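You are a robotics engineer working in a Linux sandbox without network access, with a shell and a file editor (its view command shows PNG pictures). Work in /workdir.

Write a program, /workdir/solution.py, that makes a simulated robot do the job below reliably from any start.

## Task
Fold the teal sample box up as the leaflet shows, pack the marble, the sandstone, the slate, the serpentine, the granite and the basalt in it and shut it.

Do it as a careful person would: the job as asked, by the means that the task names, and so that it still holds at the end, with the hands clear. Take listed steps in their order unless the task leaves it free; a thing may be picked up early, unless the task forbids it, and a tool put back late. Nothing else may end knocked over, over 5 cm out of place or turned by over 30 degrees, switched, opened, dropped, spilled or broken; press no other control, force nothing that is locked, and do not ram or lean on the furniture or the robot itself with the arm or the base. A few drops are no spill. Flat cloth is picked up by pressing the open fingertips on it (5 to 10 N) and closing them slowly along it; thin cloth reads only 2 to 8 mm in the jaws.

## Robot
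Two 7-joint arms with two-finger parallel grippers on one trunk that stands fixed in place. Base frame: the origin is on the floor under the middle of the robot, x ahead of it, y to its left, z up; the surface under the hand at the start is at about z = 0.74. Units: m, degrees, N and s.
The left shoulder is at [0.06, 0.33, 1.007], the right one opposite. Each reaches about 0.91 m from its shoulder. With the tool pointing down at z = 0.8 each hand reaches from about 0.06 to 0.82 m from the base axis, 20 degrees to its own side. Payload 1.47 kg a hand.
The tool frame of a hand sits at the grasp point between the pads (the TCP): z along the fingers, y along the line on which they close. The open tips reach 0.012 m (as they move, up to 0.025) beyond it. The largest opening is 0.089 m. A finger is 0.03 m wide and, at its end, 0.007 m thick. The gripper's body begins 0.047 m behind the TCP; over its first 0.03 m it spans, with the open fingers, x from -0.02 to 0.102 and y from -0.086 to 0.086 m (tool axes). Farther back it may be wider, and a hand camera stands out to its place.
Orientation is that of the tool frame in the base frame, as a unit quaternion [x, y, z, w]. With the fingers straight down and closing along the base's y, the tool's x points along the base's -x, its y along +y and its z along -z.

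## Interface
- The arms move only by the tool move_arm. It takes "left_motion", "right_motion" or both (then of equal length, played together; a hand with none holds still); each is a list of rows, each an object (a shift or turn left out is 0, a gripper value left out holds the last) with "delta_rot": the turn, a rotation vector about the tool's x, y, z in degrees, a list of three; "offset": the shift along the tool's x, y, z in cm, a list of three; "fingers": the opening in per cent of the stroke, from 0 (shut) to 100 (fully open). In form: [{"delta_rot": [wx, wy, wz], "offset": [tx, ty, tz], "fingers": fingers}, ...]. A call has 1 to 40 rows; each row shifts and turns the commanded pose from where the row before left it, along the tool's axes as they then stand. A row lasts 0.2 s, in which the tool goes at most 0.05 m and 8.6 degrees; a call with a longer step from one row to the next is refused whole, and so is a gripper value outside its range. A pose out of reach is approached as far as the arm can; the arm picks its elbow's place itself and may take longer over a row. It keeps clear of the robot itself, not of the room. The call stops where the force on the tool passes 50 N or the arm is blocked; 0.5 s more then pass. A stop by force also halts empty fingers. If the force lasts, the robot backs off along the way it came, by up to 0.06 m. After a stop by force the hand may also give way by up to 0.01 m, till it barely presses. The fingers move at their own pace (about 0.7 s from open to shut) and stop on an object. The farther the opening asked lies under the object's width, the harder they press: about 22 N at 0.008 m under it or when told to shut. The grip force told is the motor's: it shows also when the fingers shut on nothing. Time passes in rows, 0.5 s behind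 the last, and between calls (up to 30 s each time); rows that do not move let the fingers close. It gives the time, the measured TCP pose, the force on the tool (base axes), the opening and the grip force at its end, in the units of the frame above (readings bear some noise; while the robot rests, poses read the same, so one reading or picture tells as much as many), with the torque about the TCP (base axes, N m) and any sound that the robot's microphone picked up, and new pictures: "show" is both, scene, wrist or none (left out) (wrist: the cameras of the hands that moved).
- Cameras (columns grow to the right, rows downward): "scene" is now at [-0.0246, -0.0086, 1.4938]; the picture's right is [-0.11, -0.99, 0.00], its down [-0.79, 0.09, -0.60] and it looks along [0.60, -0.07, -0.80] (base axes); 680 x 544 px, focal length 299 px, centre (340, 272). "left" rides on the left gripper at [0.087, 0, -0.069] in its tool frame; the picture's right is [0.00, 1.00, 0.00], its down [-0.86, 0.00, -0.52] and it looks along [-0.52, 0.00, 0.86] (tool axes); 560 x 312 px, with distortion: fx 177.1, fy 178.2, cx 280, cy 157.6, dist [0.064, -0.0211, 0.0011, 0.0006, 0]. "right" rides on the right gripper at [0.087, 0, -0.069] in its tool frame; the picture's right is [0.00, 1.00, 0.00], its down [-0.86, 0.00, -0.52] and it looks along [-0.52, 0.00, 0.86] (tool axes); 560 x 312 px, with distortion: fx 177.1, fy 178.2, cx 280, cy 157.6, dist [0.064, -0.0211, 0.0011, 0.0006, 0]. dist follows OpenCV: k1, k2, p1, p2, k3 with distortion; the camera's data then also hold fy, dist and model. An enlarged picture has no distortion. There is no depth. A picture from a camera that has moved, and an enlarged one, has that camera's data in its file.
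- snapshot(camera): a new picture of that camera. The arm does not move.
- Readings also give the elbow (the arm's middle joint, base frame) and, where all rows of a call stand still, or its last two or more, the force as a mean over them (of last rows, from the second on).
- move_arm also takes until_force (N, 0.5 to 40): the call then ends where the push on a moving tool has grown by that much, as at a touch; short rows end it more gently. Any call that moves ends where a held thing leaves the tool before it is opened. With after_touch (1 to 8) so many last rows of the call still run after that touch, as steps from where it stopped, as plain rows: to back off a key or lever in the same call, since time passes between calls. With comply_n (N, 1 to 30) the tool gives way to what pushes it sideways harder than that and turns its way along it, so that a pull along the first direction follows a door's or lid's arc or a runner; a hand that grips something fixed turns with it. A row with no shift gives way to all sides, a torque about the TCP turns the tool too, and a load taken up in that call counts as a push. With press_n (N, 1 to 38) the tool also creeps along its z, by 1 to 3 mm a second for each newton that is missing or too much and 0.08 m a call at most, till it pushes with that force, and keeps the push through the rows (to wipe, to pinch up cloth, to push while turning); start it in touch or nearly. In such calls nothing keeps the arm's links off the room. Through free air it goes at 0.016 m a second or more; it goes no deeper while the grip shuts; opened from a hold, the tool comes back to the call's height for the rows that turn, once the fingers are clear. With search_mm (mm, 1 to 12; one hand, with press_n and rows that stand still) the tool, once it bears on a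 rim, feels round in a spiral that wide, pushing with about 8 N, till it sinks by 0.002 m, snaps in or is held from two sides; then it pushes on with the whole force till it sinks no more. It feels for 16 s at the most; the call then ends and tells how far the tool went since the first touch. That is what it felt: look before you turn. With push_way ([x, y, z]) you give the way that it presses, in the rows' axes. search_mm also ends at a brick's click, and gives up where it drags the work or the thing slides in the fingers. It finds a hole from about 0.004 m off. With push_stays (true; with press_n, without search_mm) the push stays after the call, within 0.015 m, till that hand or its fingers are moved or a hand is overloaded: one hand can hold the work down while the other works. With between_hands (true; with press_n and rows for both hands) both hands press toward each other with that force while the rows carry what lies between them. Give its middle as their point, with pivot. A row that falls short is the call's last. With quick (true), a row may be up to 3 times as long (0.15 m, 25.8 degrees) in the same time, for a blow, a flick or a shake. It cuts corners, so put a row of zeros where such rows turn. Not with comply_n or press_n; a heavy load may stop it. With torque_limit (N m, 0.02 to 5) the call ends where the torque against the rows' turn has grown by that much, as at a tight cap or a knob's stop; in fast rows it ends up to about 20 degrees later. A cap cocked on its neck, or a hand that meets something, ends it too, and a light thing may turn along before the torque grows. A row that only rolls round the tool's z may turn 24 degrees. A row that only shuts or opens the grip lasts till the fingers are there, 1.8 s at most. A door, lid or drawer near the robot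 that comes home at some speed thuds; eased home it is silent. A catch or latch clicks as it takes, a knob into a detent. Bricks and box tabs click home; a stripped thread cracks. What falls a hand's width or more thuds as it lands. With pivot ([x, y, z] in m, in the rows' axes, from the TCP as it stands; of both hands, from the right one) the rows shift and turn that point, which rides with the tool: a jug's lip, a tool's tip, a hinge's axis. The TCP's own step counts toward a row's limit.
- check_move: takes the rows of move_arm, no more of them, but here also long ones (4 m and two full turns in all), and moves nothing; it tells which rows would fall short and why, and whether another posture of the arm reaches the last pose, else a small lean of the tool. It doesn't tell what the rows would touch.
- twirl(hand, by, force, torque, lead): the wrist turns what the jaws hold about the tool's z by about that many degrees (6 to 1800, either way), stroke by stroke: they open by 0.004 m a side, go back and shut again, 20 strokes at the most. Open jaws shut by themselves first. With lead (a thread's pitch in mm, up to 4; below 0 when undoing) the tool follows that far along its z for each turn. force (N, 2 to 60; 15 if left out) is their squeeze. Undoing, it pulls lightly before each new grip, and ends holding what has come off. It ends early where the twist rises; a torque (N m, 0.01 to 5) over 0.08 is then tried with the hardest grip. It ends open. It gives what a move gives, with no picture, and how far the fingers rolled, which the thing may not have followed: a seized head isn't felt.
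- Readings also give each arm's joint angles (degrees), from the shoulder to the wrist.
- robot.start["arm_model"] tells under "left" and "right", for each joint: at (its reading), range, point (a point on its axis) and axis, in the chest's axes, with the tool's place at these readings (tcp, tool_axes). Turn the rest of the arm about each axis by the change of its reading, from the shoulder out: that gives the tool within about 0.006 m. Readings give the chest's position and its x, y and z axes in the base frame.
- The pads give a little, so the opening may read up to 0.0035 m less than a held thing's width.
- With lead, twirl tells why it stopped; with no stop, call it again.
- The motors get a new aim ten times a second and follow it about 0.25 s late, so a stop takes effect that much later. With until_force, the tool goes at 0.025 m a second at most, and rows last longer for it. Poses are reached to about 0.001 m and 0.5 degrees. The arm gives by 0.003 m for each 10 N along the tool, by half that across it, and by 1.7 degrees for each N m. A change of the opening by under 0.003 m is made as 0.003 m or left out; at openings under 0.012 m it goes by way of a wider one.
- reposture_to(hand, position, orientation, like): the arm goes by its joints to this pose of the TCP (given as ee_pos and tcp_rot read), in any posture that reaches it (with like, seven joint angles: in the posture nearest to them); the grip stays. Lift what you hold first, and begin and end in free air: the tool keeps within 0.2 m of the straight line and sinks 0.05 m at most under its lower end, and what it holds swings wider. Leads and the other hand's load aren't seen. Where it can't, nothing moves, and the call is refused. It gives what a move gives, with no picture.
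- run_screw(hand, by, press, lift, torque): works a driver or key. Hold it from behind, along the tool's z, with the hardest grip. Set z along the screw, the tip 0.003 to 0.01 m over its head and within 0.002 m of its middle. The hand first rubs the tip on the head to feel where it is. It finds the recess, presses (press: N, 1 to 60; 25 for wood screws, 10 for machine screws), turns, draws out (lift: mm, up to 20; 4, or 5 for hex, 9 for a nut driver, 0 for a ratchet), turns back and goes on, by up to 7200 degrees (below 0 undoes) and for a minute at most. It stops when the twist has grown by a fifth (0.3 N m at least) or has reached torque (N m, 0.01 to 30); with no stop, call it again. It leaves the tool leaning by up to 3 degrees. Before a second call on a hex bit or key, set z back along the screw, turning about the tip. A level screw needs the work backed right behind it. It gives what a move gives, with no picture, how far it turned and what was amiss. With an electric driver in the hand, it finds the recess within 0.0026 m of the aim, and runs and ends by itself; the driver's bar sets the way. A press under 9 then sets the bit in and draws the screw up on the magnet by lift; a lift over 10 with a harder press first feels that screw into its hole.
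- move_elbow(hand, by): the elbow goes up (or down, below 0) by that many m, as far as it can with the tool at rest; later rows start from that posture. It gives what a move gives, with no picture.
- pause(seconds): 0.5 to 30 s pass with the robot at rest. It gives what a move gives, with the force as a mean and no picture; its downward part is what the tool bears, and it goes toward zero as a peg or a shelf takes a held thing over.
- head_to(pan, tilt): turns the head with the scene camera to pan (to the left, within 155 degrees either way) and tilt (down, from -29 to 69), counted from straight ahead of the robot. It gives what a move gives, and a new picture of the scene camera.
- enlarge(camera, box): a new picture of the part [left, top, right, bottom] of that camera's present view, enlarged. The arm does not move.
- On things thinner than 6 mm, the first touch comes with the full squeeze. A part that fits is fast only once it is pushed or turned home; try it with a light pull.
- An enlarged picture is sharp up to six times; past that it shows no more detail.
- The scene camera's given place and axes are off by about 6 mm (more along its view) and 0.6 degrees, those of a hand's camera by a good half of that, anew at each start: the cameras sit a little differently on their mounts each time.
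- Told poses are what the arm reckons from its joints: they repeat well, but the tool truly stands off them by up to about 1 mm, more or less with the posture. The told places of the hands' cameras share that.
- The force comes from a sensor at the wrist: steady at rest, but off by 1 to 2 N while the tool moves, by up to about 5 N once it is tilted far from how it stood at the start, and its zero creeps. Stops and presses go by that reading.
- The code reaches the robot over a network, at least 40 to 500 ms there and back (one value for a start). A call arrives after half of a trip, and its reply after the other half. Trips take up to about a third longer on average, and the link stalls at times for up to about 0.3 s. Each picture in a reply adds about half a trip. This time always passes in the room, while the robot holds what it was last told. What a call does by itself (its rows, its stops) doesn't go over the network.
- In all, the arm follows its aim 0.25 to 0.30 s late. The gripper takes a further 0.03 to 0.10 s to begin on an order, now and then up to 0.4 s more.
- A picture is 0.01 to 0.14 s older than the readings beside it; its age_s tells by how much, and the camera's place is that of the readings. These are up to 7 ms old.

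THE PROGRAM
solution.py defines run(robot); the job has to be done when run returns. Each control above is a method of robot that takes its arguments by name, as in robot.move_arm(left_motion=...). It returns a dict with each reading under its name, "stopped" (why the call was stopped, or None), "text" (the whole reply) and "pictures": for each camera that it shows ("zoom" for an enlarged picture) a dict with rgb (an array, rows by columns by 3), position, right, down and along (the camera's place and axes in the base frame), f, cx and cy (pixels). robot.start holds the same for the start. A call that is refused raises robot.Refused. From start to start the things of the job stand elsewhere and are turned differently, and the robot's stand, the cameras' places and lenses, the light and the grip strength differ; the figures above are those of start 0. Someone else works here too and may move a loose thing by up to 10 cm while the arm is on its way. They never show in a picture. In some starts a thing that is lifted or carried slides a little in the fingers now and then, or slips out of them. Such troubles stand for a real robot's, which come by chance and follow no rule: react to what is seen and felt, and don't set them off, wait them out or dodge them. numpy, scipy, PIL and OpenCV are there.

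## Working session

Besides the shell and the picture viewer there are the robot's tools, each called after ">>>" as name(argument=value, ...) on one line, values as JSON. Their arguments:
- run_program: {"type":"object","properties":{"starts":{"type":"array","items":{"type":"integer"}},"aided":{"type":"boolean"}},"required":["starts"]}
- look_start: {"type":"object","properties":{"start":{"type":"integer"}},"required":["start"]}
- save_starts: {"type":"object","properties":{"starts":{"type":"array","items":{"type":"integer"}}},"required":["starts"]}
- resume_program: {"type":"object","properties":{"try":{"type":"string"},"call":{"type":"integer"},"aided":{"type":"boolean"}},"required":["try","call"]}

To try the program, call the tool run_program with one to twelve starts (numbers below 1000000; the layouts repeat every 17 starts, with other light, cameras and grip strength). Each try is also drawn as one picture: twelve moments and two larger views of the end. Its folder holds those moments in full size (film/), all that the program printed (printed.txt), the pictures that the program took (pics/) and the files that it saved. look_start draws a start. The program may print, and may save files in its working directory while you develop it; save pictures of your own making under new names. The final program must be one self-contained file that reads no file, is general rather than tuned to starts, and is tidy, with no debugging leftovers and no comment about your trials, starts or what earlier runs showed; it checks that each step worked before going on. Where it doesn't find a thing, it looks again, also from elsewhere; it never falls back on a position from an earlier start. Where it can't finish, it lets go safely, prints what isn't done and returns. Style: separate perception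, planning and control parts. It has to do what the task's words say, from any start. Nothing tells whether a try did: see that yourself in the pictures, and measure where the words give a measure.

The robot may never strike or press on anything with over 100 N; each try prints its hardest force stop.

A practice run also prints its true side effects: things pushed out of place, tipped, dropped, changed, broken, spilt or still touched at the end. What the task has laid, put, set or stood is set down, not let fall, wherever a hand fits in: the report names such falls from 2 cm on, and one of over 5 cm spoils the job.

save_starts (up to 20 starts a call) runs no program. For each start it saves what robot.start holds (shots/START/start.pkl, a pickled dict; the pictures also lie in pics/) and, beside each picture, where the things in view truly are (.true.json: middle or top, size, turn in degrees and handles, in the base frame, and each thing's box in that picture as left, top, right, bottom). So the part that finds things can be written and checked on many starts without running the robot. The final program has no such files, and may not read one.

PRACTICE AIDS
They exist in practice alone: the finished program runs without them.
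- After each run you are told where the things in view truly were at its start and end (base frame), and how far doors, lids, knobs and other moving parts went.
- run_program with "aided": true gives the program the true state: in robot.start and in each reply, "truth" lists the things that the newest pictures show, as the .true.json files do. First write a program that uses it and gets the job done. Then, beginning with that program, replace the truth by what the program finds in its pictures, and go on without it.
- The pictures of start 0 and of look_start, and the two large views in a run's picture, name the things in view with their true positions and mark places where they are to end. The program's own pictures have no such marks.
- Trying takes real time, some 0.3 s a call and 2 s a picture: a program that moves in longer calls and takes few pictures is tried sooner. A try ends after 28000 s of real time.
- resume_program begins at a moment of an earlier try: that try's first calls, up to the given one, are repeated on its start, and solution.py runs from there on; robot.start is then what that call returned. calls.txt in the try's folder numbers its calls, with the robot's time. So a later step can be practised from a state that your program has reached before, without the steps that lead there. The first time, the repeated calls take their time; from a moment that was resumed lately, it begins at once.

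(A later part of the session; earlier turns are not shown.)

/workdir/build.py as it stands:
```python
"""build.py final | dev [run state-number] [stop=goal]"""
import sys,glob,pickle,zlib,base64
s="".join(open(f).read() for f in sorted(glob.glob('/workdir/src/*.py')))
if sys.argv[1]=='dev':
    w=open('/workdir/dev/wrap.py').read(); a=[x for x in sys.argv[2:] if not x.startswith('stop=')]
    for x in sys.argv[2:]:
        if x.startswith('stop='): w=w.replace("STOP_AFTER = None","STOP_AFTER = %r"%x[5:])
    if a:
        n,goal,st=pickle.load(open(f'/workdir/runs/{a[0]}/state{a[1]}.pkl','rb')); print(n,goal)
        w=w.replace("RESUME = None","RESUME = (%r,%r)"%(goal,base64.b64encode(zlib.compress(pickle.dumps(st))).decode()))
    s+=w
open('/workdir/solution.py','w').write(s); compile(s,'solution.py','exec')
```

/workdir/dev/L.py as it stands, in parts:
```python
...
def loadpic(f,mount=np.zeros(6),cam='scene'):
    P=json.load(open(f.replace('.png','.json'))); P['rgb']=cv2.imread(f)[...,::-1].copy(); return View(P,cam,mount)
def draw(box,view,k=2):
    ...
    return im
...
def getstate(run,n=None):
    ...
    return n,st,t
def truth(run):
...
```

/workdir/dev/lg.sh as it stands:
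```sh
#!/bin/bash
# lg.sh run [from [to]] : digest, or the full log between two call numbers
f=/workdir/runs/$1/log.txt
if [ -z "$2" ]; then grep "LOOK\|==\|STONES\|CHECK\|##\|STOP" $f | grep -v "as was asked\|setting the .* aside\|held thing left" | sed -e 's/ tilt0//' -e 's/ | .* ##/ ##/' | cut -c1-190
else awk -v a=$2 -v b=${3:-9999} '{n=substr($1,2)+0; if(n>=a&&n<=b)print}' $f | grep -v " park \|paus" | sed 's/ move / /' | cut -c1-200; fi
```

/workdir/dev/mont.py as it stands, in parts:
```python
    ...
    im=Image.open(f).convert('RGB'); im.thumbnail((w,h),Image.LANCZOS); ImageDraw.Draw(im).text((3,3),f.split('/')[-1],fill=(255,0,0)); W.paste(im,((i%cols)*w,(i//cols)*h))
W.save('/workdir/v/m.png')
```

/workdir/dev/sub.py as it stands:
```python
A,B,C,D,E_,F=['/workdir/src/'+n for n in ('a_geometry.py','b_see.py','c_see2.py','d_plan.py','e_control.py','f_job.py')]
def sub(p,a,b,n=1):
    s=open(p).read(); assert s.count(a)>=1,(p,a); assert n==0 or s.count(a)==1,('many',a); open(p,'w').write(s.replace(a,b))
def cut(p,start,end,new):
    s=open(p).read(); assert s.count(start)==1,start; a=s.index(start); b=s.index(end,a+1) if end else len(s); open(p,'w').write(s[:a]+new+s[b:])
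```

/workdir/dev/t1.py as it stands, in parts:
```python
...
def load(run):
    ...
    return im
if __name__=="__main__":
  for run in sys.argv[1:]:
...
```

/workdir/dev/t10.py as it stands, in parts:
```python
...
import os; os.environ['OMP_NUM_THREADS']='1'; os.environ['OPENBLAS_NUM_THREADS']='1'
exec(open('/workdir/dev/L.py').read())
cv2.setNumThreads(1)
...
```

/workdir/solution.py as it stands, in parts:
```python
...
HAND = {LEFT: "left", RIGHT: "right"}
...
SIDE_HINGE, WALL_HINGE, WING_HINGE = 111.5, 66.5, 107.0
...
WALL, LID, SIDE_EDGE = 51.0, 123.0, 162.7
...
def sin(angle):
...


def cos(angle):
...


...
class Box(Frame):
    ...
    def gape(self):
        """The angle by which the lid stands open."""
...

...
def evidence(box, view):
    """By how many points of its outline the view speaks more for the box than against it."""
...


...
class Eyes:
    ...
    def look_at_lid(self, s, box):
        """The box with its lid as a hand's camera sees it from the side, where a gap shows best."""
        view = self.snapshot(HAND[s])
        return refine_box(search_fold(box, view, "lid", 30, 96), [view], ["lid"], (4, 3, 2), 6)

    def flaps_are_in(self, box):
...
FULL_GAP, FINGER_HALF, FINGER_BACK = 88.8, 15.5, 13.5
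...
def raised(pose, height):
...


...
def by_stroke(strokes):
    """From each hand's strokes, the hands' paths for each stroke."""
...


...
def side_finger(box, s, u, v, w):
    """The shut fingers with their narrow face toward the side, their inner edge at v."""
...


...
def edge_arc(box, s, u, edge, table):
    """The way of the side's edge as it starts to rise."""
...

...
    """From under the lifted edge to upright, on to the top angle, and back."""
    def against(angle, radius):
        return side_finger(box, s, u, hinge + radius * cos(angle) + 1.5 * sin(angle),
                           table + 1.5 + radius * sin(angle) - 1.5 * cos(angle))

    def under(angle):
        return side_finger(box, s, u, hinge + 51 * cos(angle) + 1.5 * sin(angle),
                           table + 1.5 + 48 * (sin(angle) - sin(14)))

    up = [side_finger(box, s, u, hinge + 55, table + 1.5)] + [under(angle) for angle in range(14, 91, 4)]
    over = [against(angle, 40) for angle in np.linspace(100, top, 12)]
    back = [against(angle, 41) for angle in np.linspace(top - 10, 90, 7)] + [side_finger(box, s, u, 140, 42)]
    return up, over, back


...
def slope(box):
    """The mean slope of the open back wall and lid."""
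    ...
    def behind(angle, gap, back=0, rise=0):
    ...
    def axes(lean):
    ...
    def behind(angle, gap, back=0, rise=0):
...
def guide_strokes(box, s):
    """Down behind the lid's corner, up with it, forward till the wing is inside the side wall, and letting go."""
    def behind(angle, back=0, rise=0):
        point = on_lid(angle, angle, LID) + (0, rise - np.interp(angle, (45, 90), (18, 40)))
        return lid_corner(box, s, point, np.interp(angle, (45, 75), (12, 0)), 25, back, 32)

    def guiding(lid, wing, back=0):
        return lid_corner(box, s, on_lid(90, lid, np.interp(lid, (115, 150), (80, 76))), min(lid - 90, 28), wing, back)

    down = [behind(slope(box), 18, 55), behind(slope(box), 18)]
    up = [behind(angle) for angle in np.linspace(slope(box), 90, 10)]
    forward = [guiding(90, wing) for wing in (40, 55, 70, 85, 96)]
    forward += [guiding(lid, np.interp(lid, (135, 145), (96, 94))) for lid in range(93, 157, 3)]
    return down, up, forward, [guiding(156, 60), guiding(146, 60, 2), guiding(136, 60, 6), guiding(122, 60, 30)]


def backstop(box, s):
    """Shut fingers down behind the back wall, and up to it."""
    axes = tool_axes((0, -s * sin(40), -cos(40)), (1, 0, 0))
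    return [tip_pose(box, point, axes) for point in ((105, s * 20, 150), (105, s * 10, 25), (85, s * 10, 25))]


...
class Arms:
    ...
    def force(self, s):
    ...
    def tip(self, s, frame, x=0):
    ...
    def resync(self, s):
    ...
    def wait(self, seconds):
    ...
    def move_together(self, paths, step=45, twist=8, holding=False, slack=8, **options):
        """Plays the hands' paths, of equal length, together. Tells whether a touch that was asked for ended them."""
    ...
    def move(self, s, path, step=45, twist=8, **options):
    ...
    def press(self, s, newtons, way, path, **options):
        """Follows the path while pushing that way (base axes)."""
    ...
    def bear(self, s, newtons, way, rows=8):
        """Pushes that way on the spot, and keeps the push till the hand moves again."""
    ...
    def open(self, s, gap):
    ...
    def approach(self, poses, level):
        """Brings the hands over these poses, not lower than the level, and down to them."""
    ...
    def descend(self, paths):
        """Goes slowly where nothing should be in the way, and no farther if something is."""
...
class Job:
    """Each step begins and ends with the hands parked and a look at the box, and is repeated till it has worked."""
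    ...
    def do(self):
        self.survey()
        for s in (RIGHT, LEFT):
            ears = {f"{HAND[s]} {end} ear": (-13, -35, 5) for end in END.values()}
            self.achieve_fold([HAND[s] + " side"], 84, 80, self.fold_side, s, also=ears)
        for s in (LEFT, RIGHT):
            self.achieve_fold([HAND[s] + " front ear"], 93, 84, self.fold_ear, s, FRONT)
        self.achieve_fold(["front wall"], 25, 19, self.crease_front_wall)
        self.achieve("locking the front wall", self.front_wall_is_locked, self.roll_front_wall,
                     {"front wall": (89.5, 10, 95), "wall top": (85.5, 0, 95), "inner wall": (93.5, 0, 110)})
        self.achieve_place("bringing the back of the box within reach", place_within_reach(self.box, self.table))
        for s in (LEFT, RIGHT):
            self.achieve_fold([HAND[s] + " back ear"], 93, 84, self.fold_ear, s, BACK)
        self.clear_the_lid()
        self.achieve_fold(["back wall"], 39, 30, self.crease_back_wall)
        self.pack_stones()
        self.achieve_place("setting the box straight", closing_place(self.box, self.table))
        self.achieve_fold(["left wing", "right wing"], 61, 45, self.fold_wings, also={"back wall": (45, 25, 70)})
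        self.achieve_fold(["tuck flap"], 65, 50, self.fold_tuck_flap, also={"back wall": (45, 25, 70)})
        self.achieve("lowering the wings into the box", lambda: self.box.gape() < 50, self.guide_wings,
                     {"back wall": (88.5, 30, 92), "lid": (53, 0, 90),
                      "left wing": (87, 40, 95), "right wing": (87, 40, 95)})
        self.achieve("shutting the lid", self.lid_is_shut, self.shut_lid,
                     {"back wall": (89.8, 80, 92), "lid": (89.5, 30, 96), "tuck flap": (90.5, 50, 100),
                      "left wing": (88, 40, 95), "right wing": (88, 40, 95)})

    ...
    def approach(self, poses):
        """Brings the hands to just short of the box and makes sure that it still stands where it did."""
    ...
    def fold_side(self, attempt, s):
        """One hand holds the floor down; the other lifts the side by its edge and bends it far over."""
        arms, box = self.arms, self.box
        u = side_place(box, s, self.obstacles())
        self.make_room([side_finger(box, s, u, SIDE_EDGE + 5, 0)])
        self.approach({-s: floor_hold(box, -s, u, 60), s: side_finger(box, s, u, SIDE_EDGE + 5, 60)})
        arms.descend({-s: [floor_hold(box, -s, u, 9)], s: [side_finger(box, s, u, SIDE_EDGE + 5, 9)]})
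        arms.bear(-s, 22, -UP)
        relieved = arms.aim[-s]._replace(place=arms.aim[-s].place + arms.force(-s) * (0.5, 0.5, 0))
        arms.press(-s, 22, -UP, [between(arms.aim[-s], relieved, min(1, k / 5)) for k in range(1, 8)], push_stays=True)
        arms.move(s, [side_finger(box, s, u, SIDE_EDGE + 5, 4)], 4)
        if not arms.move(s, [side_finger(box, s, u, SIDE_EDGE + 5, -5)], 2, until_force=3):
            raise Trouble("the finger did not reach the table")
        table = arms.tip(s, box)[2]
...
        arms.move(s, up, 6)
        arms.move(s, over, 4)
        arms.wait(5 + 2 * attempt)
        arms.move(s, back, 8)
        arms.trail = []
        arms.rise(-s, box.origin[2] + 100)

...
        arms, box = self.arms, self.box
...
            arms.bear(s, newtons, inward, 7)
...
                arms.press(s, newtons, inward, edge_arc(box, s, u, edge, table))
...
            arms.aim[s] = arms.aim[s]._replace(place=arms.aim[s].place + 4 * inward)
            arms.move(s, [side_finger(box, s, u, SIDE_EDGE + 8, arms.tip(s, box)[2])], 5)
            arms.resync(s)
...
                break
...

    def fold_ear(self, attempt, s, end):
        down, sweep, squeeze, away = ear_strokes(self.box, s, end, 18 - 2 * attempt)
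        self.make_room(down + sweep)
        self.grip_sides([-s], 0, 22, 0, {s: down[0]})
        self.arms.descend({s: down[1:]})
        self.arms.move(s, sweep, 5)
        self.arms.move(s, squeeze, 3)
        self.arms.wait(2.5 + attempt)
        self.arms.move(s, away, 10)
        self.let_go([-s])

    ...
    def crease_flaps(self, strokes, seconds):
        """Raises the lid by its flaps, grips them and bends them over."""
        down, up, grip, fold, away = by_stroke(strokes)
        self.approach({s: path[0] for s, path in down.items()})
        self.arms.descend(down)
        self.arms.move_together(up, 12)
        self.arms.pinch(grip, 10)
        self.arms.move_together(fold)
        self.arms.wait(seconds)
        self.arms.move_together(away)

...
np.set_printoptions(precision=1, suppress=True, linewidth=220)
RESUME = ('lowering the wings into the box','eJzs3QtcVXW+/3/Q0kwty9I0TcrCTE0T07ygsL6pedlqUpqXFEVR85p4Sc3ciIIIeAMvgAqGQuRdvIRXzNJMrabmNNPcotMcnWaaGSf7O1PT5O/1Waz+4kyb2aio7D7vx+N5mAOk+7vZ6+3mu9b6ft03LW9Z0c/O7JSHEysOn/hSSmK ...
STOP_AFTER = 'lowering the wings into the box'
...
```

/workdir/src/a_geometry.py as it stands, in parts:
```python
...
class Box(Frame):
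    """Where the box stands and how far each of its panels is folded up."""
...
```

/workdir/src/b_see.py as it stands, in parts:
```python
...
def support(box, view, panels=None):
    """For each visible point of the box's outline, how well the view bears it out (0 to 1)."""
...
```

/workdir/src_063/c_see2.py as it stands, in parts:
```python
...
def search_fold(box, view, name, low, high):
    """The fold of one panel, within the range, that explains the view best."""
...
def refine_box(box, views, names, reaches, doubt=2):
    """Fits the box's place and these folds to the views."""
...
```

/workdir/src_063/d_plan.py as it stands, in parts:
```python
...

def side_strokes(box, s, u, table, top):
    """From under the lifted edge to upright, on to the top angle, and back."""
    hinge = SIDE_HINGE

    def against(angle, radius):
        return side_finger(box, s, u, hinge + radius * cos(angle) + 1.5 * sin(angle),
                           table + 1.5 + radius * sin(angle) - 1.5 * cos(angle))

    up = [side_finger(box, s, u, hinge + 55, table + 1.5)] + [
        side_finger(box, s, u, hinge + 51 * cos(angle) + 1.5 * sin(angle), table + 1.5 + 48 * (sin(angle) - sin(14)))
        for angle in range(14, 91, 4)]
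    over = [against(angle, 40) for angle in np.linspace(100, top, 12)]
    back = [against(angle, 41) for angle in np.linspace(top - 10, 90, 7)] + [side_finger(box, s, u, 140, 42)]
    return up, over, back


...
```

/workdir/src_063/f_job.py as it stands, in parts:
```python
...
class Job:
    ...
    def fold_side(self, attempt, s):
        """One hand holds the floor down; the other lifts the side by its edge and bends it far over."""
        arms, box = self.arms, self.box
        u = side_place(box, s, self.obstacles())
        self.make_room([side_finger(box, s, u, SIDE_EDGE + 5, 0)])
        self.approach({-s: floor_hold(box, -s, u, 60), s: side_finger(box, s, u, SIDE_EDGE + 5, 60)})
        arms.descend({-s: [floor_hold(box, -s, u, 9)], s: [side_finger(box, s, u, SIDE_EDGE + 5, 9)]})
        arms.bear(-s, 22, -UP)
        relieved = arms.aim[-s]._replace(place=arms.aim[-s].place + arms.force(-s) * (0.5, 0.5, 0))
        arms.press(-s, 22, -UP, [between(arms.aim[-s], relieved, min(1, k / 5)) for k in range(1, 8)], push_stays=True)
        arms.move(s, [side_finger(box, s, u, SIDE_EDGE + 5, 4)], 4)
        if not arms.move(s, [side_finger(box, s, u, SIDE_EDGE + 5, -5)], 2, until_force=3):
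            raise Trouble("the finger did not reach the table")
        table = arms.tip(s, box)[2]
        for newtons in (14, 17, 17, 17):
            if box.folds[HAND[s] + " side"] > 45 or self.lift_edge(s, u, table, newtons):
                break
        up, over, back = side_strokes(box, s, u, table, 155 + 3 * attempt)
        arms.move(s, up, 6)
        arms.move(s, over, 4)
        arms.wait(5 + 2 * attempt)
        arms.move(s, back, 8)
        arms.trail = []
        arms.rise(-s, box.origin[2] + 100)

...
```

```bash
cd /workdir; cat > /tmp/e2.py <<'EOF'
exec(open('/workdir/dev/sub.py').read())
cut(F,'''        for newtons in (14, 17, 17, 17):''','''        arms.move(s, up, 6)''','''        shift = self.lift_edge(s, u, table) if box.folds[HAND[s] + " side"] < 45 else 0
        up, over, back = side_strokes(box, s, u, SIDE_HINGE + shift, table, 155 + 3 * attempt)
''')
cut(F,'''    def lift_edge(self''','''    def fold_ear(self''','''    def lift_edge(self, s, u, table):
        """Carries the cut edge up by friction, twice, so that the side stays off the table. Tells the blank's shift."""
        arms, box = self.arms, self.box
        inward, edge, lifts = -s * box.axes[:, 1], SIDE_EDGE, 0
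        for newtons in (13, 13, 16, 16, 16):
            arms.move(s, [side_finger(box, s, u, SIDE_EDGE + v, table + w) for v, w in ((5, 4), (2, 0))], 3)
            arms.bear(s, newtons, inward, 7)
            felt = s * arms.tip(s, box, -FINGER_HALF)[1]
            standing = felt < edge - 6
            if not standing:
                edge, arms.aim[s] = felt, side_finger(box, s, u, felt, table)
                arms.press(s, newtons, inward, edge_arc(box, s, u, edge, table))
                lifts += arms.force(s) @ inward < -4
            arms.aim[s] = arms.aim[s]._replace(place=arms.aim[s].place + 4 * inward)
            arms.move(s, [side_finger(box, s, u, SIDE_EDGE + 8, arms.tip(s, box)[2])], 5)
            arms.resync(s)
            if standing or lifts == 2:
                break
        return edge + 1 - SIDE_EDGE

''')
sub(D,'def side_strokes(box, s, u, table, top):','def side_strokes(box, s, u, hinge, table, top):')
sub(D,'SIDE_HINGE + radius * cos(angle)','hinge + radius * cos(angle)')
sub(D,'''side_finger(box, s, u, SIDE_HINGE + 51 * cos(angle) + 1.5 * sin(angle),
                           table + 1.5 + 48 * (sin(angle) - sin(14)))''','''side_finger(box, s, u, hinge + 51 * cos(angle) + 1.5 * sin(angle),
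                           table + 1.5 + 48 * (sin(angle) - sin(14)))''')
sub(D,'SIDE_HINGE + 55','hinge + 55')
EOF
python3 /tmp/e2.py; python3 dev/lint.py
cat > dev/x_guide.py <<'EOF'

_gs = guide_strokes
def guide_wings(self, attempt):
    down, up, forward, away = by_stroke({s: guide_strokes(self.box, s) for s in HAND})
    self.approach({s: path[0] for s, path in down.items()})
    self.arms.descend(down)
    self.arms.move_together(up, 15)
    self.arms.move_together(forward, 8)
    self.arms.wait(HOLD)
    self.arms.move_together(away, 8)
Job.guide_wings = guide_wings
HOLD = 15
EOF
python3 build.py dev 064_start1007 463 "stop=lowering the wings into the box"; cat dev/x_guide.py >> solution.py
```

```text
1899 lines
463 lowering the wings into the box
```

>>> resume_program(try="064_start1007", call=463, aided=true)

```text
start 1007: the program ran to its end; ended at 1038 s after 18 calls; force stops 0; side effects: none; picture: runs/065_start1007/film.png
truly, at the start (base frame, m): teal sample box middle [0.52, 0.127, 0.741], turned -64.0 degrees; marble middle [0.473, 0.357, 0.75], turned -5.0 degrees; teal sample box inside top [0.522, 0.127, 0.743], turned -64.0 degrees; sandstone middle [0.456, -0.129, 0.75], turned -152.0 degrees; slate middle [0.551, -0.194, 0.75], turned 69.0 degrees; serpentine middle [0.737, 0.396, 0.75], turned -96.0 degrees; granite middle [0.46, 0.433, 0.75], turned -173.0 degrees; basalt middle [0.65, -0.212, 0.75], turned 98.0 degrees; teal sample box left back ear middle [0.544, 0.29, 0.741], turned to 0.0 degrees (shut 90.0, open 0.0); teal sample box left side middle [0.461, 0.25, 0.741], turned to 0.0 degrees (shut 90.0, open 0.0); teal sample box right front ear middle [0.496, -0.037, 0.741], turned to -0.0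 degrees (shut 90.0, open 0.0); teal sample box left lid wing middle [0.63, 0.319, 0.741], turned to 0.0 degrees (shut 90.0, open 0.0); teal sample box left front ear middle [0.378, 0.21, 0.741], turned to -0.0 degrees (shut 90.0, open 0.0); teal sample box right side middle [0.58, 0.003, 0.741], turned to 0.0 degrees (shut 90.0, open 0.0); teal sample box inner wall middle [0.386, 0.062, 0.741], turned to -0.0 degrees (shut 90.0, open 0.0); teal sample box wall top middle [0.411, 0.074, 0.741], turned to -0.0 degrees (shut 90.0, open 0.0)
truly, at the end (base frame, m): teal sample box middle [0.47, -0.029, 0.741], turned -90.0 degrees; marble middle [0.498, 0.031, 0.753], turned -90.0 degrees; teal sample box inside top [0.472, -0.029, 0.743], turned -90.0 degrees; sandstone middle [0.496, -0.091, 0.753], turned -91.0 degrees; slate middle [0.448, -0.09, 0.753], turned 90.0 degrees; serpentine middle [0.448, 0.032, 0.753], turned -90.0 degrees; granite middle [0.442, -0.029, 0.753], turned 90.0 degrees; basalt middle [0.501, -0.029, 0.753], turned -90.0 degrees; teal sample box right lid wing middle [0.47, -0.137, 0.805], turned to 87.3 degrees (shut 90.0, open 0.0); teal sample box right side middle [0.47, -0.141, 0.767], turned to 89.2 degrees (shut 90.0, open 0.0); teal sample box right front ear middle [0.406, -0.111, 0.767], turned to 89.6 degrees (shut 90.0, open 0.0)
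truly, parts that move: teal sample box left back ear turns from 90 (shut) to 0 (open) degrees: 0 at the start, -47.8 to 162 on the way, 91.4 at the end; teal sample box left side turns from 90 (shut) to 0 (open) degrees: 0 at the start, 0 to 151.7 on the way, 90 at the end; teal sample box right front ear turns from 90 (shut) to 0 (open) degrees: -0 at the start, -25.9 to 161.6 on the way, 89.6 at the end; teal sample box left lid wing turns from 90 (shut) to 0 (open) degrees: 0 at the start, 0 to 107.5 on the way, 87.9 at the end; teal sample box left front ear turns from 90 (shut) to 0 (open) degrees: -0 at the start, -47.8 to 160.1 on the way, 89.6 at the end; teal sample box right side turns from 90 (shut) to 0 (open) degrees: 0 at the start, 0 to 145.6 on the way, 89.2 at the end; teal sample box inner wall turns from 90 (shut) to 0 (open) degrees: -0 at the start, -0 to 108.6 on the way, 93 at the end; teal sample box wall top turns from 90 (shut) to 0 (open) degrees: -0 at the start, -0 to 89.4 on the way, 86.1 at the end
stopped [18] LOOK (471.2,-28.8,739.8,-0.3) sup0.85 err[1.2 0.2] -0.3 tilt0 fw=89 wt=84 iw=93 bw=91 lid=61 tf=61 ls=90 lfe=91 lbe=93 lw=88 rs=89 rfe=92/90 rbe=92 rw=67/87
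```

```bash
cd /workdir; cat > dev/t12.py <<'EOF'
exec(open('/workdir/dev/L.py').read())
def lidcases(prefix):
    out=[]
    for d in sorted(glob.glob(f'/workdir/runs/{prefix}*')):
        ns=sorted(int(re.search(r'lid(\d+)',f).group(1)) for f in glob.glob(d+'/lid*.pkl'))
        P=sorted(glob.glob(d+'/pics/*_right.png'),key=lambda f:int(os.path.basename(f).split('_')[0]))
        for n,p in zip(ns[::-1],P[::-1]):
            m,G,_,T=pickle.load(open(f'{d}/lid{n}.pkl','rb')); out.append((os.path.basename(d),n,loadpic(p,m['right'],'right'),Box(*G[0])))
    return out
if __name__=='__main__':
    ims=[]
    for name,n,view,box in lidcases('064'):
        b=search_fold(box,view,'lid',30,96); c=refine_box(b,[view],['lid'],(4,3,2),6)
        print(name,n,round(box.folds['lid']),round(b.folds['lid']),round(c.folds['lid'],1),round(np.mean(support(c,view)),2),len(support(c,view)))
        if (name[-4:],n) in (('1003',430),('1008',478),('1005',479),('1006',429)):
            ims.append(np.hstack([draw(c,view,3)[200:800,500:1200],cv2.resize((view.teal*255).astype(np.uint8),None,fx=3,fy=3)[200:800,500:1200,None].repeat(3,2)]))
    cv2.imwrite('/workdir/v/m.png',cv2.resize(np.vstack([np.hstack(ims[:2]),np.hstack(ims[2:])]),None,fx=.65,fy=.65,interpolation=cv2.INTER_AREA))
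EOF
python3 dev/t12.py
```

```text
064_start1003 474 91 91 90.7 0.97 134
064_start1003 452 66 67 67.1 0.84 174
064_start1003 430 48 85 84.7 0.64 139
064_start1004 466 89 90 89.9 0.95 129
064_start1004 444 56 55 55.3 0.75 188
064_start1005 479 91 88 89.3 0.96 128
064_start1005 457 51 51 50.8 0.75 191
064_start1006 429 77 92 91.6 0.97 132
064_start1006 406 51 51 51.4 0.71 191
064_start1007 568 42 90 89.3 0.94 130
064_start1007 546 42 90 89.0 0.94 130
064_start1007 524 42 90 88.9 0.95 130
064_start1007 502 42 88 88.6 0.94 130
064_start1007 479 51 52 51.8 0.75 192
064_start1008 478 91 96 98.1 0.89 125
064_start1008 456 61 62 61.3 0.79 179
064_start1009 473 96 92 91.5 0.96 131
064_start1009 450 50 51 50.5 0.72 192
064_start1010 472 85 91 91.4 0.96 129
064_start1010 450 68 69 68.5 0.82 177
064_start1011 473 83 90 89.3 0.89 129
064_start1011 451 51 52 51.9 0.73 190
```

View /workdir/v/m.png

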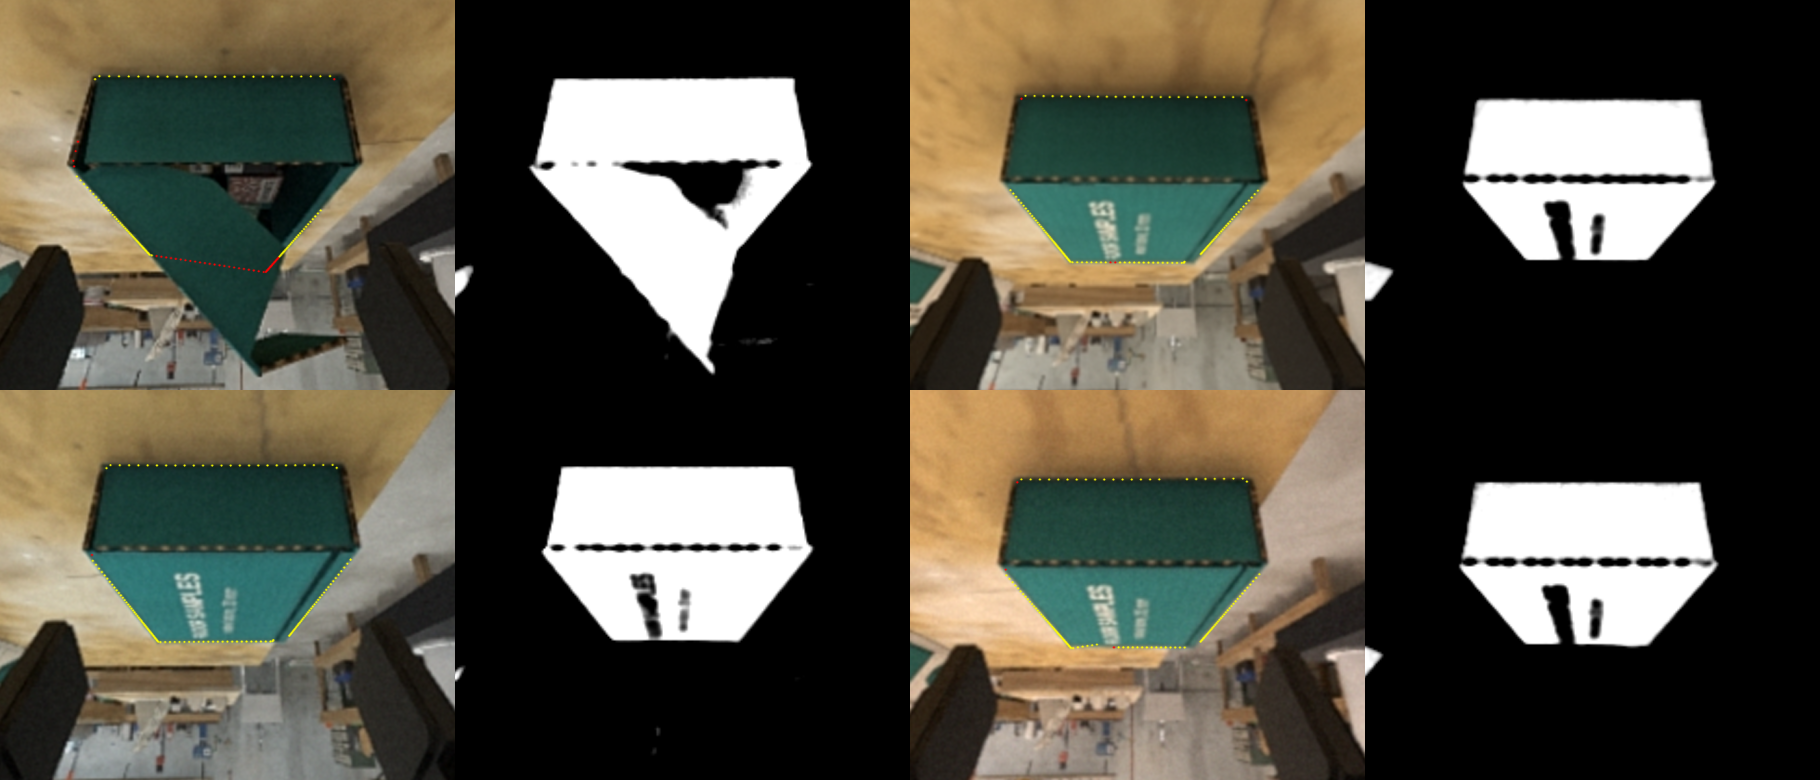

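```bash
cd /workdir; dev/lg.sh 064_start1004 138 175; dev/lg.sh 064_start1007 343 381; for s in 19 32; do dev/lg.sh 058_start$s 117 143; done
```

```text
[140] LOOK (536.2,161.6,739.3,-17.4) sup0.95 ls=85 lfe=94 lbe=-10 rs=86 rfe=92 rbe=-17
[142] STONES marb[729.9 339.5] sand[ 411.  -112.7] slat[ 501.5 -122.3] serp[466.9 378.7] gran[627.4 450. ] basa[ 624.1 -232.7]
[142] == folding the front wall (230s)
[143] approach | r14 [  -0.2 -115.3   71.1] F[0.6 0.2 1.3] g44.5
[145] grip_sides | r11 [   0.2 -115.8   18.2] F[ 0.4 -0.2  0.5] g44.5
[146] grip_sides | r4 [  -0.  -111.    18.3] F[ 0.4 -0.2  0.5] g2.7
[147] pitch | r23 [ -42.8 -111.2   67. ] F[ 0.3 -0.3 -0.3] g0.0
[149] pitch | r23 [ -42.7 -110.9   67.3] F[ 0.3 -0.3 -0.2] g0.0 STOP stopped in row 1 (right hand): the held thing left the tool; the commanded pose is now the measured one
[153] LOOK (497.1,179.6,739.3,-21.5) sup0.95 fw=16 wt=2 ls=84 lfe=93 lbe=-10 rs=83 rfe=91 rbe=-17
[155] STONES marb[730.3 339.5] sand[ 411.  -112.7] slat[ 501.6 -122.3] serp[466.9 378.7] gran[627.5 449.9] basa[ 624.1 -232.4]
[156] approach | r14 [  -0.6 -115.9   69.7] F[ 0.1 -0.1  0.2] g43.5
[158] grip_sides | r11 [   0.3 -116.4   18.2] F[ 0.4 -0.   0.6] g43.5
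[159] grip_sides | r4 [  -0.  -111.2   18.5] F[-0.2 -0.3  2.7] g2.7
[160] pitch | r13 [ -47.7 -111.2   70. ] F[0.4 0.4 1.7] g2.7
[162] pitch | r13 [   0.  -110.4   18.7] F[0.1 0.  1.8] g2.7
[163] let_go | r3 [  -0.3 -111.5   17.5] F[ 0.4 -0.3  0.4] g18.0
[167] LOOK (497.5,181.0,739.3,-21.5) sup0.95 fw=27 wt=2 iw=2 ls=84 lfe=92 lbe=-11 rs=87 rfe=91 rbe=-18
[169] STONES marb[730.3 339.5] sand[ 411.  -112.7] slat[ 501.5 -122.3] serp[466.9 378.7] gran[627.4 450. ] basa[ 624.1 -232.4]
[169] == locking the front wall (265s)
[170] approach | l14 [-192.8   15.1   73.8] F[-0.7 -0.3 -0.2] g0.0 | r14 [  38.2 -116.    70.3] F[ 0.5 -0.4 -0.1] g44.5
[172] grip_sides | r11 [  38.2 -116.3   18.9] F[ 0.4 -0.1  0.2] g44.5
[173] grip_sides | r4 [  37.7 -112.1   19. ] F[ 0.2 -0.1  0.2] g2.7
[174] roll_front_wall | l10 [-193.    14.9   28.4] F[-0.3 -0.2 -0.7] g0.0
[175] roll_front_wall | l18 [-86.8  15.2  87.3] F[-2.6 -0.   0.4] g0.0
[343] STONES gran[461.4 434.1] basa[ 651.2 -212.6]
[343] == packing the serpentine (506s)
[345] approach | l12 [342.3 159.8  52.1] F[-0.7 -0.5 -0.1] g71.1
[346] check serp[738.3 399. ] [340.7 165.1   0. ]
[347] pick_up | l9 [343.3 162.4  13.7] F[-0.  -0.3  0.2] g71.1
[348] open | l3 [344.3 161.6  10.4] F[-0.3 -1.1  0.4] g54.9
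[349] set_down | l2 [343.7 163.4  39.5] F[-0.2 -0.5 -1.6] g54.9
[350] set_down | l4 [329.2 276.2  40.5] F[-0.1 -0.3 -1. ] g54.9
[352] set_down | l5 [329.4 275.9  18.3] F[-0.3 -0.5 -1.2] g54.9
[353] set_down | l6 [330.2 275.6  10.3] F[-0.3 -0.4  0.1] g54.9 STOP stopped in row 6 (left hand): the force on the tool changed by as much as was asked; the commanded pose now li
[354] open | l3 [328.6 275.9  11.3] F[-0.1 -0.4 -0.1] g58.5
[355] set_down | l3 [328.5 275.5  35.7] F[-0.2 -0.6  0. ] g58.5
[356] set_down | l2 [327.3 277.1  65.1] F[-0.2 -0.1 -0.1] g71.1
[357] check serp[678.8 497.4] [327.5 279.2   0. ]
[357] CHECK noted serp[678.8 497.4] [55. 40. 20.] [327.5 279.2   0. ] 57 False [None, None]
[361] LOOK (496.8,107.4,739.8,24.5) sup0.82 fw=89 wt=84 iw=93 bw=38 ls=91 lfe=91 lbe=93 rs=90 rfe=92 rbe=92
[363] STONES serp[678.7 495.5] gran[461.4 434.1] basa[ 651.2 -212.6]
[365] approach | l11 [326.6 277.9  48. ] F[-0.2 -0.4 -0.2] g71.1
[366] check serp[678.8 496.6] [327.1 278.6   0. ]
[367] pick_up | l9 [327.4 278.9   9.6] F[-0.2 -0.5  0.4] g71.1
[368] open | l3 [327.2 278.7   6.2] F[-0.8 -1.   0.5] g54.9
[369] set_down | l4 [327.3 278.5  70.2] F[ 0.1 -0.4 -1.4] g54.9
[370] set_down | l19 [-23.4  62.   70.4] F[-0.4 -0.4 -1.1] g54.9
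[372] set_down | l11 [-23.4  61.   17.7] F[-0.5 -0.3 -1.2] g54.9
[373] set_down | l6 [-23.4  60.8   9.2] F[-0.3 -0.5 -0.1] g54.9 STOP stopped in row 6 (left hand): the force on the tool changed by as much as was asked; the commanded pose now li
[374] open | l3 [-23.3  60.7   9.8] F[-0.2 -0.5  0. ] g58.5
[375] set_down | l3 [-23.5  61.1  34.5] F[-0.2 -0.4 -0.1] g58.5
[376] set_down | l2 [-23.5  61.1  64.5] F[-0.3 -0.3 -0.2] g71.1
[377] check serp[450.3 153.9] [-23.1  61.6   3. ]
[377] CHECK noted serp[450.3 153.9] [55. 40. 20.] [-23.1  61.6   3. ] 89 True [None, None]
[381] LOOK (496.8,107.5,739.8,24.5) sup0.81 fw=89 wt=84 iw=93 bw=38 ls=91 lfe=91 lbe=93 rs=90 rfe=92 rbe=92
[117] STONES marb[475.9 373.5] sand[ 596.5 -198.4] slat[ 419.3 -238. ] serp[575.5 302.6] gran[406.5 228.4] basa[ 368.5 -323.8]
[117] == folding the front wall (147s)
[118] approach | r11 [  -0.5 -115.3   69.8] F[0.1 0.9 0.7] g43.5
[120] grip_sides | r11 [  -0.2 -116.3   18.4] F[0.1 1.1 0.8] g43.5
[121] grip_sides | r4 [   0.4 -111.5   19. ] F[0.4 0.9 0.5] g2.7
[122] pitch | r23 [ -42.8 -111.5   67.7] F[ 1.2 -1.6  2.8] g3.1
[124] pitch | r23 [   1.  -111.5   21.5] F[-1.3  1.3  5.3] g2.7
[125] let_go | r3 [   0.9 -111.4   20.8] F[0.4 1.6 1. ] g18.0
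[129] LOOK (510.1,26.4,741.3,4.6) sup0.95 fw=13 ls=85 lfe=92 lbe=-14 rs=85 rfe=92 rbe=-13
[131] STONES marb[475.9 373.5] sand[ 596.5 -198.4] slat[ 419.3 -238. ] serp[575.5 302.6] gran[406.5 228.4] basa[ 368.5 -323.8]
[132] approach | r11 [   0.  -115.5   69.7] F[1.  1.  0.9] g43.5
[134] grip_sides | r11 [  -0.4 -116.    18.9] F[0.9 1.  0.7] g43.5
[135] grip_sides | r4 [   0.1 -111.6   18.7] F[0.4 1.4 0.6] g2.7
[136] pitch | r13 [ -48.1 -111.2   69.3] F[ 1.9 -1.8  2.6] g3.1
[138] pitch | r13 [   1.1 -111.1   21.1] F[-1.1  0.8  5.3] g2.7
[139] let_go | r3 [   1.1 -111.    20.5] F[0.6 1.6 0.8] g18.0
[143] LOOK (512.0,25.8,741.3,4.0) sup0.95 fw=26 ls=85 lfe=92 lbe=-14 rs=85 rfe=92 rbe=-13
[117] STONES marb[541.8 341.6] sand[ 652.6 -302.9] slat[ 428.3 -223.4] serp[543.1 264. ] gran[421.9 409.2] basa[ 543.  -236.3]
[117] == folding the front wall (145s)
[118] approach | r11 [  -0.5 -116.3   69.4] F[-0.5 -0.7 -0.2] g44.0
[120] grip_sides | r11 [  -0.3 -116.2   18.1] F[-0.1 -0.3  0.3] g44.0
[121] grip_sides | r4 [  -0.2 -112.    18.2] F[ 0.2 -0.2 -0.3] g2.8
[122] pitch | r23 [ -43.5 -111.8   67.4] F[0.9 0.5 2.1] g3.2
[124] pitch | r23 [   0.3 -109.9   21.6] F[-1.5 -0.7  4.6] g3.2
[125] let_go | r3 [   0.3 -110.    21.2] F[ 0.1 -0.3  0.1] g18.0
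[129] LOOK (582.3,-1.0,739.7,-25.3) sup0.94 fw=15 iw=2 ls=84 lfe=91 lbe=-10 rs=85 rfe=90 rbe=-12
[131] STONES marb[541.8 341.6] sand[ 652.6 -302.9] slat[ 428.3 -223.4] serp[543.1 264. ] gran[422.2 409.2] basa[ 543.  -236.3]
[132] approach | r11 [   0.3 -116.5   70.2] F[ 0.3 -0.2 -0.2] g44.4
[134] grip_sides | r11 [   0.5 -116.6   19.4] F[ 0.3 -0.2 -0.3] g44.4
[135] grip_sides | r4 [   0.  -111.2   18.5] F[ 0.3 -0.2  0. ] g2.8
[136] pitch | r13 [ -46.9 -111.    69.9] F[0.3 0.7 2.6] g3.2
[138] pitch | r13 [   2.1 -110.4   21.9] F[-0.3 -0.7  5.2] g2.8
[139] let_go | r3 [   1.6 -110.4   21.1] F[ 0.2 -0.  -0.1] g18.0
[143] LOOK (584.1,0.5,739.7,-25.2) sup0.94 fw=23 wt=2 iw=2 ls=84 lfe=91 lbe=-10 rs=85 rfe=90 rbe=-12
```

```bash
cd /workdir; cat > /tmp/e3.py <<'EOF'
exec(open('/workdir/dev/sub.py').read())
sub(C,'''        return refine_box(search_fold(box, view, "lid", 30, 96), [view], ["lid"], (4, 3, 2), 6)
''','''        guesses = (box, search_fold(box, view, "lid", 30, 96))
        return max((refine_box(guess, [view], ["lid"], (4, 3, 2), 6) for guess in guesses),
                   key=lambda fit: evidence(fit, view))
''')
cut(D,'''    down = [behind(slope(box), 18, 55)''','''def backstop''','''    if box.folds["back wall"] > 75:
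        start = min(180 - box.gape(), 150)
        down, up = [raised(guiding(start - 8, 55, 20), 50), guiding(start - 8, 55, 20)], [guiding(start, 55)]
    else:
        start = 90
        down = [behind(slope(box), 18, 55), behind(slope(box), 18)]
        up = [behind(angle) for angle in np.linspace(slope(box), 90, 10)] + [guiding(90, 40), guiding(90, 55)]
    forward = [guiding(start, wing) for wing in (70, 85, 96)]
    forward += [guiding(lid, np.interp(lid, (135, 145), (96, 94))) for lid in np.linspace(start, 156, 23)]
    return down, up, forward, [guiding(156, 60), guiding(146, 60, 2), guiding(136, 60, 6), guiding(122, 60, 30)]


''')
sub(F,'lambda: self.box.gape() < 50, self.guide_wings','lambda: self.box.gape() < 35, self.guide_wings')
sub(F,'"lid": (53, 0, 90),','"lid": (62, 0, 90),')
sub(F,'''    def guide_wings(self, attempt):
        """Both hands hold the wings in while they lower the lid, till the wings are between the side walls."""''','''    def guide_wings(self, _):
        """Both hands lower the lid with its wings held in between the side walls, and wait for its crease to set."""''')
sub(F,'''        self.arms.move_together(up, 15)
        self.arms.move_together(forward, 8)
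        self.arms.wait(3 + 2 * attempt)
''','''        self.arms.move_together(up, 12)
        self.arms.move_together(forward, 8)
        self.arms.wait(20)
''')
EOF
python3 /tmp/e3.py; python3 dev/lint.py; cat dev/moves.py; cat > dev/first.py <<'EOF'
exec(open('/workdir/dev/L.py').read())
for d in sorted(glob.glob(f'/workdir/runs/{sys.argv[1]}*')):
    run=os.path.basename(d)
    if not glob.glob(d+'/state*'): continue
    n,st,t=getstate(run); T=truth(run)
    if n>40: continue
    e={k:np.linalg.norm(v[0][:2]-np.array(T[k]['centre'][:2])*1000) for k,v in st['loose'].items() if k in T}
    print(run,len(st['loose']),'box %.1f'%np.linalg.norm(st['box'][0][:2]-np.array(T['teal sample box']['centre'][:2])*1000),'stones %.1f'%max(e.values()))
EOF
python3 dev/first.py 0[56]; python3 build.py dev 064_start1007 477;  python3 - <<'EOF'
s=open('/workdir/solution.py').read()
import re
s=s.replace("RESUME = ('shutting the lid'","RESUME = ('lowering the wings into the box'")
open('/workdir/solution.py','w').write(s)
EOF
```

```text
1906 lines
import sys,glob,pickle,numpy as np,re
for d in sorted(glob.glob(f'/workdir/runs/{sys.argv[1]}*')):
    S=[pickle.load(open(f,'rb')) for f in sorted(glob.glob(d+'/state*.pkl'),key=lambda f:int(re.search(r'state(\d+)',f).group(1)))]
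    o=[]
    for (n0,g0,a),(n1,g1,b) in zip(S,S[1:]):
        for k in b['loose']:
            if k in a['loose'] and np.linalg.norm(a['loose'][k][0]-b['loose'][k][0])>6: o.append(f"{n0}:{g0[-14:]}:{k}{np.round(b['loose'][k][0]-a['loose'][k][0])[:2]}")
        m=np.linalg.norm(a['box'][0]-b['box'][0])
        if m>10 and 'reach' not in g0 and 'straight' not in g0: o.append(f"{n0}:{g0[-14:]}:box{m:.0f}")
    print(d[14:],*o)
050_start0 6 box 0.7 stones 7.3
051_start0 6 box 1.1 stones 2.0
053_start0 6 box 9.2 stones 2.0
054_start8 6 box 0.5 stones 2.3
055_start1 6 box 0.6 stones 2.1
055_start12 6 box 0.6 stones 2.2
055_start4 6 box 0.5 stones 1.5
055_start6 6 box 1.0 stones 1.3
056_start10 6 box 0.1 stones 2.1
056_start11 6 box 0.4 stones 1.4
056_start13 6 box 0.7 stones 1.4
056_start14 6 box 1.2 stones 2.4
056_start15 6 box 0.1 stones 1.7
056_start16 6 box 0.9 stones 2.4
056_start17 6 box 0.9 stones 1.7
056_start2 5 box 0.9 stones 1.5
056_start5 6 box 0.5 stones 1.4
056_start7 6 box 1.0 stones 1.7
056_start9 6 box 0.3 stones 1.8
057_start10 6 box 4.8 stones 2.1
058_start19 6 box 1.1 stones 2.1
058_start20 6 box 0.7 stones 1.4
058_start23 6 box 2.1 stones 2.9
058_start24 6 box 1.2 stones 2.0
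058_start27 6 box 0.2 stones 2.0
058_start28 6 box 0.7 stones 2.4
058_start29 6 box 1.3 stones 2.6
058_start30 6 box 1.0 stones 2.2
058_start32 6 box 0.9 stones 1.7
058_start33 6 box 0.8 stones 2.2
477 shutting the lidTraceback (most recent call last):
  File "/workdir/dev/first.py", line 8, in <module>
    print(run,len(st['loose']),'box %.1f'%np.linalg.norm(st['box'][0][:2]-np.array(T['teal sample box']['centre'][:2])*1000),'stones %.1f'%max(e.values()))
                                                                                                                                           ~~~^^^^^^^^^^^^
ValueError: max() iterable argument is empty
```

>>> resume_program(try="064_start1007", call=477, aided=true)

```text
start 1007: the program ran to its end; ended at 1146 s after 45 calls; force stops 0; side effects: none; picture: runs/066_start1007/film.png
truly, at the start (base frame, m): teal sample box middle [0.52, 0.127, 0.741], turned -64.0 degrees; marble middle [0.473, 0.357, 0.75], turned -5.0 degrees; teal sample box inside top [0.522, 0.127, 0.743], turned -64.0 degrees; sandstone middle [0.456, -0.129, 0.75], turned -152.0 degrees; slate middle [0.551, -0.194, 0.75], turned 69.0 degrees; serpentine middle [0.737, 0.396, 0.75], turned -96.0 degrees; granite middle [0.46, 0.433, 0.75], turned -173.0 degrees; basalt middle [0.65, -0.212, 0.75], turned 98.0 degrees; teal sample box left back ear middle [0.544, 0.29, 0.741], turned to 0.0 degrees (shut 90.0, open 0.0); teal sample box left side middle [0.461, 0.25, 0.741], turned to 0.0 degrees (shut 90.0, open 0.0); teal sample box right front ear middle [0.496, -0.037, 0.741], turned to -0.0 degrees (shut 90.0, open 0.0); teal sample box left lid wing middle [0.63, 0.319, 0.741], turned to 0.0 degrees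 (shut 90.0, open 0.0); teal sample box left front ear middle [0.378, 0.21, 0.741], turned to -0.0 degrees (shut 90.0, open 0.0); teal sample box right side middle [0.58, 0.003, 0.741], turned to 0.0 degrees (shut 90.0, open 0.0); teal sample box inner wall middle [0.386, 0.062, 0.741], turned to -0.0 degrees (shut 90.0, open 0.0); teal sample box wall top middle [0.411, 0.074, 0.741], turned to -0.0 degrees (shut 90.0, open 0.0)
truly, at the end (base frame, m): teal sample box middle [0.469, -0.029, 0.741], turned -90.0 degrees; marble middle [0.498, 0.031, 0.753], turned -90.0 degrees; teal sample box inside top [0.471, -0.029, 0.743], turned -90.0 degrees; sandstone middle [0.496, -0.091, 0.753], turned -91.0 degrees; slate middle [0.447, -0.09, 0.753], turned 90.0 degrees; serpentine middle [0.448, 0.032, 0.753], turned -90.0 degrees; granite middle [0.442, -0.029, 0.753], turned 90.0 degrees; basalt middle [0.5, -0.028, 0.753], turned -90.0 degrees; teal sample box right side middle [0.469, -0.141, 0.767], turned to 89.2 degrees (shut 90.0, open 0.0); teal sample box right lid wing middle [0.471, -0.137, 0.774], turned to 87.8 degrees (shut 90.0, open 0.0)
truly, parts that move: teal sample box left back ear turns from 90 (shut) to 0 (open) degrees: 0 at the start, 0 to 91.4 on the way, 91.4 at the end; teal sample box left side turns from 90 (shut) to 0 (open) degrees: 0 at the start, 0 to 90 on the way, 89.9 at the end; teal sample box right front ear turns from 90 (shut) to 0 (open) degrees: -0 at the start, -0 to -0 on the way, -0 at the end; teal sample box left lid wing turns from 90 (shut) to 0 (open) degrees: 0 at the start, 0 to 93.5 on the way, 88 at the end; teal sample box left front ear turns from 90 (shut) to 0 (open) degrees: -0 at the start, -0 to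 -0 on the way, -0 at the end; teal sample box right side turns from 90 (shut) to 0 (open) degrees: 0 at the start, 0 to 89.3 on the way, 89.2 at the end; teal sample box inner wall turns from 90 (shut) to 0 (open) degrees: -0 at the start, -0 to 93.1 on the way, 93.1 at the end; teal sample box wall top turns from 90 (shut) to 0 (open) degrees: -0 at the start, -0 to 86.1 on the way, 86 at the end
DONE [45] LOOK (469.3,-30.9,739.8,0.2) sup0.44 err[ 0.3 -1.9] 0.2 tilt0 fw=89 wt=84 iw=93 bw=90 lid=96 tf=89 ls=91 lfe=91 lbe=93 lw=91 rs=89 rfe=92 rbe=92 rw=88
```

```bash
cd /workdir; dev/lg.sh 066_start1007 1 60; sed -i 's/if n>40: continue/if n>40 or not st["loose"]: continue/' dev/first.py; python3 dev/first.py 064; python3 build.py dev
```

```text
[4] LOOK (471.3,-28.6,739.8,-0.1) sup0.88 err[1.3 0.4] -0.1 tilt0 fw=89 wt=84 iw=93 bw=90 lid=51 tf=61 ls=90 lfe=91 lbe=93 lw=88 rs=89 rfe=92 rbe=92 rw=94/87
[4] == lowering the wings into the box (3s)
[5] approach | l11 [ 23.1 112.1 164.8] F[-0.1 -0.5 -0.1] g63.3 | r11 [  22.6 -112.2  164.6] F[ 1.1 -0.4 -1.4] g63.3
[7] guide_wings | l11 [ 23.1 112.4 114.5] F[-0.3 -0.5 -0.4] g63.3 | r11 [  22.9 -111.8  115. ] F[ 1.6  0.1 -1.1] g63.3
[8] guide_wings | l3 [  9.7 107.9 103.1] F[-0.1 -0.5 -0.2] g51.2 | r3 [   9.4 -108.7  102.8] F[ 1.3  0.3 -1.3] g51.2
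[9] guide_wings | l26 [ -4.3 105.6  83.4] F[0.9 3.3 1.5] g40.3 | r26 [  -5.2 -105.7   83.6] F[ 2.1 -2.7  0.1] g40.3
[11] guide_wings | l11 [ 36.8 112.8 127.3] F[-0.3 -0.4  0.7] g70.3 | r11 [  36.3 -112.4  127.3] F[ 0.9  0.1 -1.9] g70.0
[18] LOOK (470.6,-28.6,739.8,-0.3) sup0.86 err[1.6 0.4] -0.3 tilt0 fw=88 wt=84 iw=93 bw=91 lid=61 tf=61 ls=91 lfe=91 lbe=93 lw=88 rs=89 rfe=92 rbe=92 rw=91/87
[18] == shutting the lid (32s)
[19] approach | r14 [   0.9 -149.2  110.9] F[1.6 0.1 0. ] g88.8
[20] CHECK lid back wall=91.5>91.5/90.5 lid=60.6>62.4/62.3 tuck flap=60.7>60.7/60.6 [-2.  -3.7  0. ]
[24] approach | l13 [104.8  19.8 149.5] F[-0.2 -0.2 -0.3] g0.0
[26] shut_lid | l26 [104.8  10.4  25.8] F[-0.3 -0.3 -0.1] g0.0
[27] shut_lid | l4 [84.9 10.7 25.4] F[ 0.3 -0.3 -0.1] g0.0
[28] approach | r13 [-39.  -10.  154.7] F[1.8 0.  0.5] g50.4
[29] shut_lid | r11 [-38.8  -9.8 103.4] F[1.9 0.  1.7] g50.4
[30] shut_lid | r29 [-54.3  -9.8  54.3] F[ 1.5 -0.8  2.5] g62.4
[32] rise | r2 [-54.8  -9.1 138.9] F[1.  0.2 0.1] g62.4
[33] shut_lid | l8 [105.   20.5 150.5] F[-0.2 -0.3  0. ] g0.0
[40] LOOK (470.5,-28.6,739.8,-0.2) sup0.80 err[1.5 0.4] -0.2 tilt0 fw=89 wt=84 iw=93 bw=90 lid=91 tf=89 ls=91 lfe=91 lbe=93 lw=91 rs=89 rfe=92 rbe=92 rw=88
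[41] approach | r13 [   0.  -150.3  110.5] F[1.5 0.5 0. ] g88.8
[42] CHECK lid back wall=90.3>90.3/90.0 lid=90.5>96.2/89.7 tuck flap=89.0>89.0/90.5 [-1.2 -2.3  0. ]
064_start1003 6 box 0.4 stones 1.6
064_start1004 6 box 1.0 stones 1.2
064_start1005 6 box 0.7 stones 2.2
064_start1006 6 box 0.5 stones 2.9
064_start1007 6 box 1.0 stones 1.8
064_start1008 6 box 1.1 stones 2.5
064_start1009 6 box 0.8 stones 2.8
064_start1010 6 box 0.4 stones 1.8
064_start1011 6 box 0.7 stones 1.7
```

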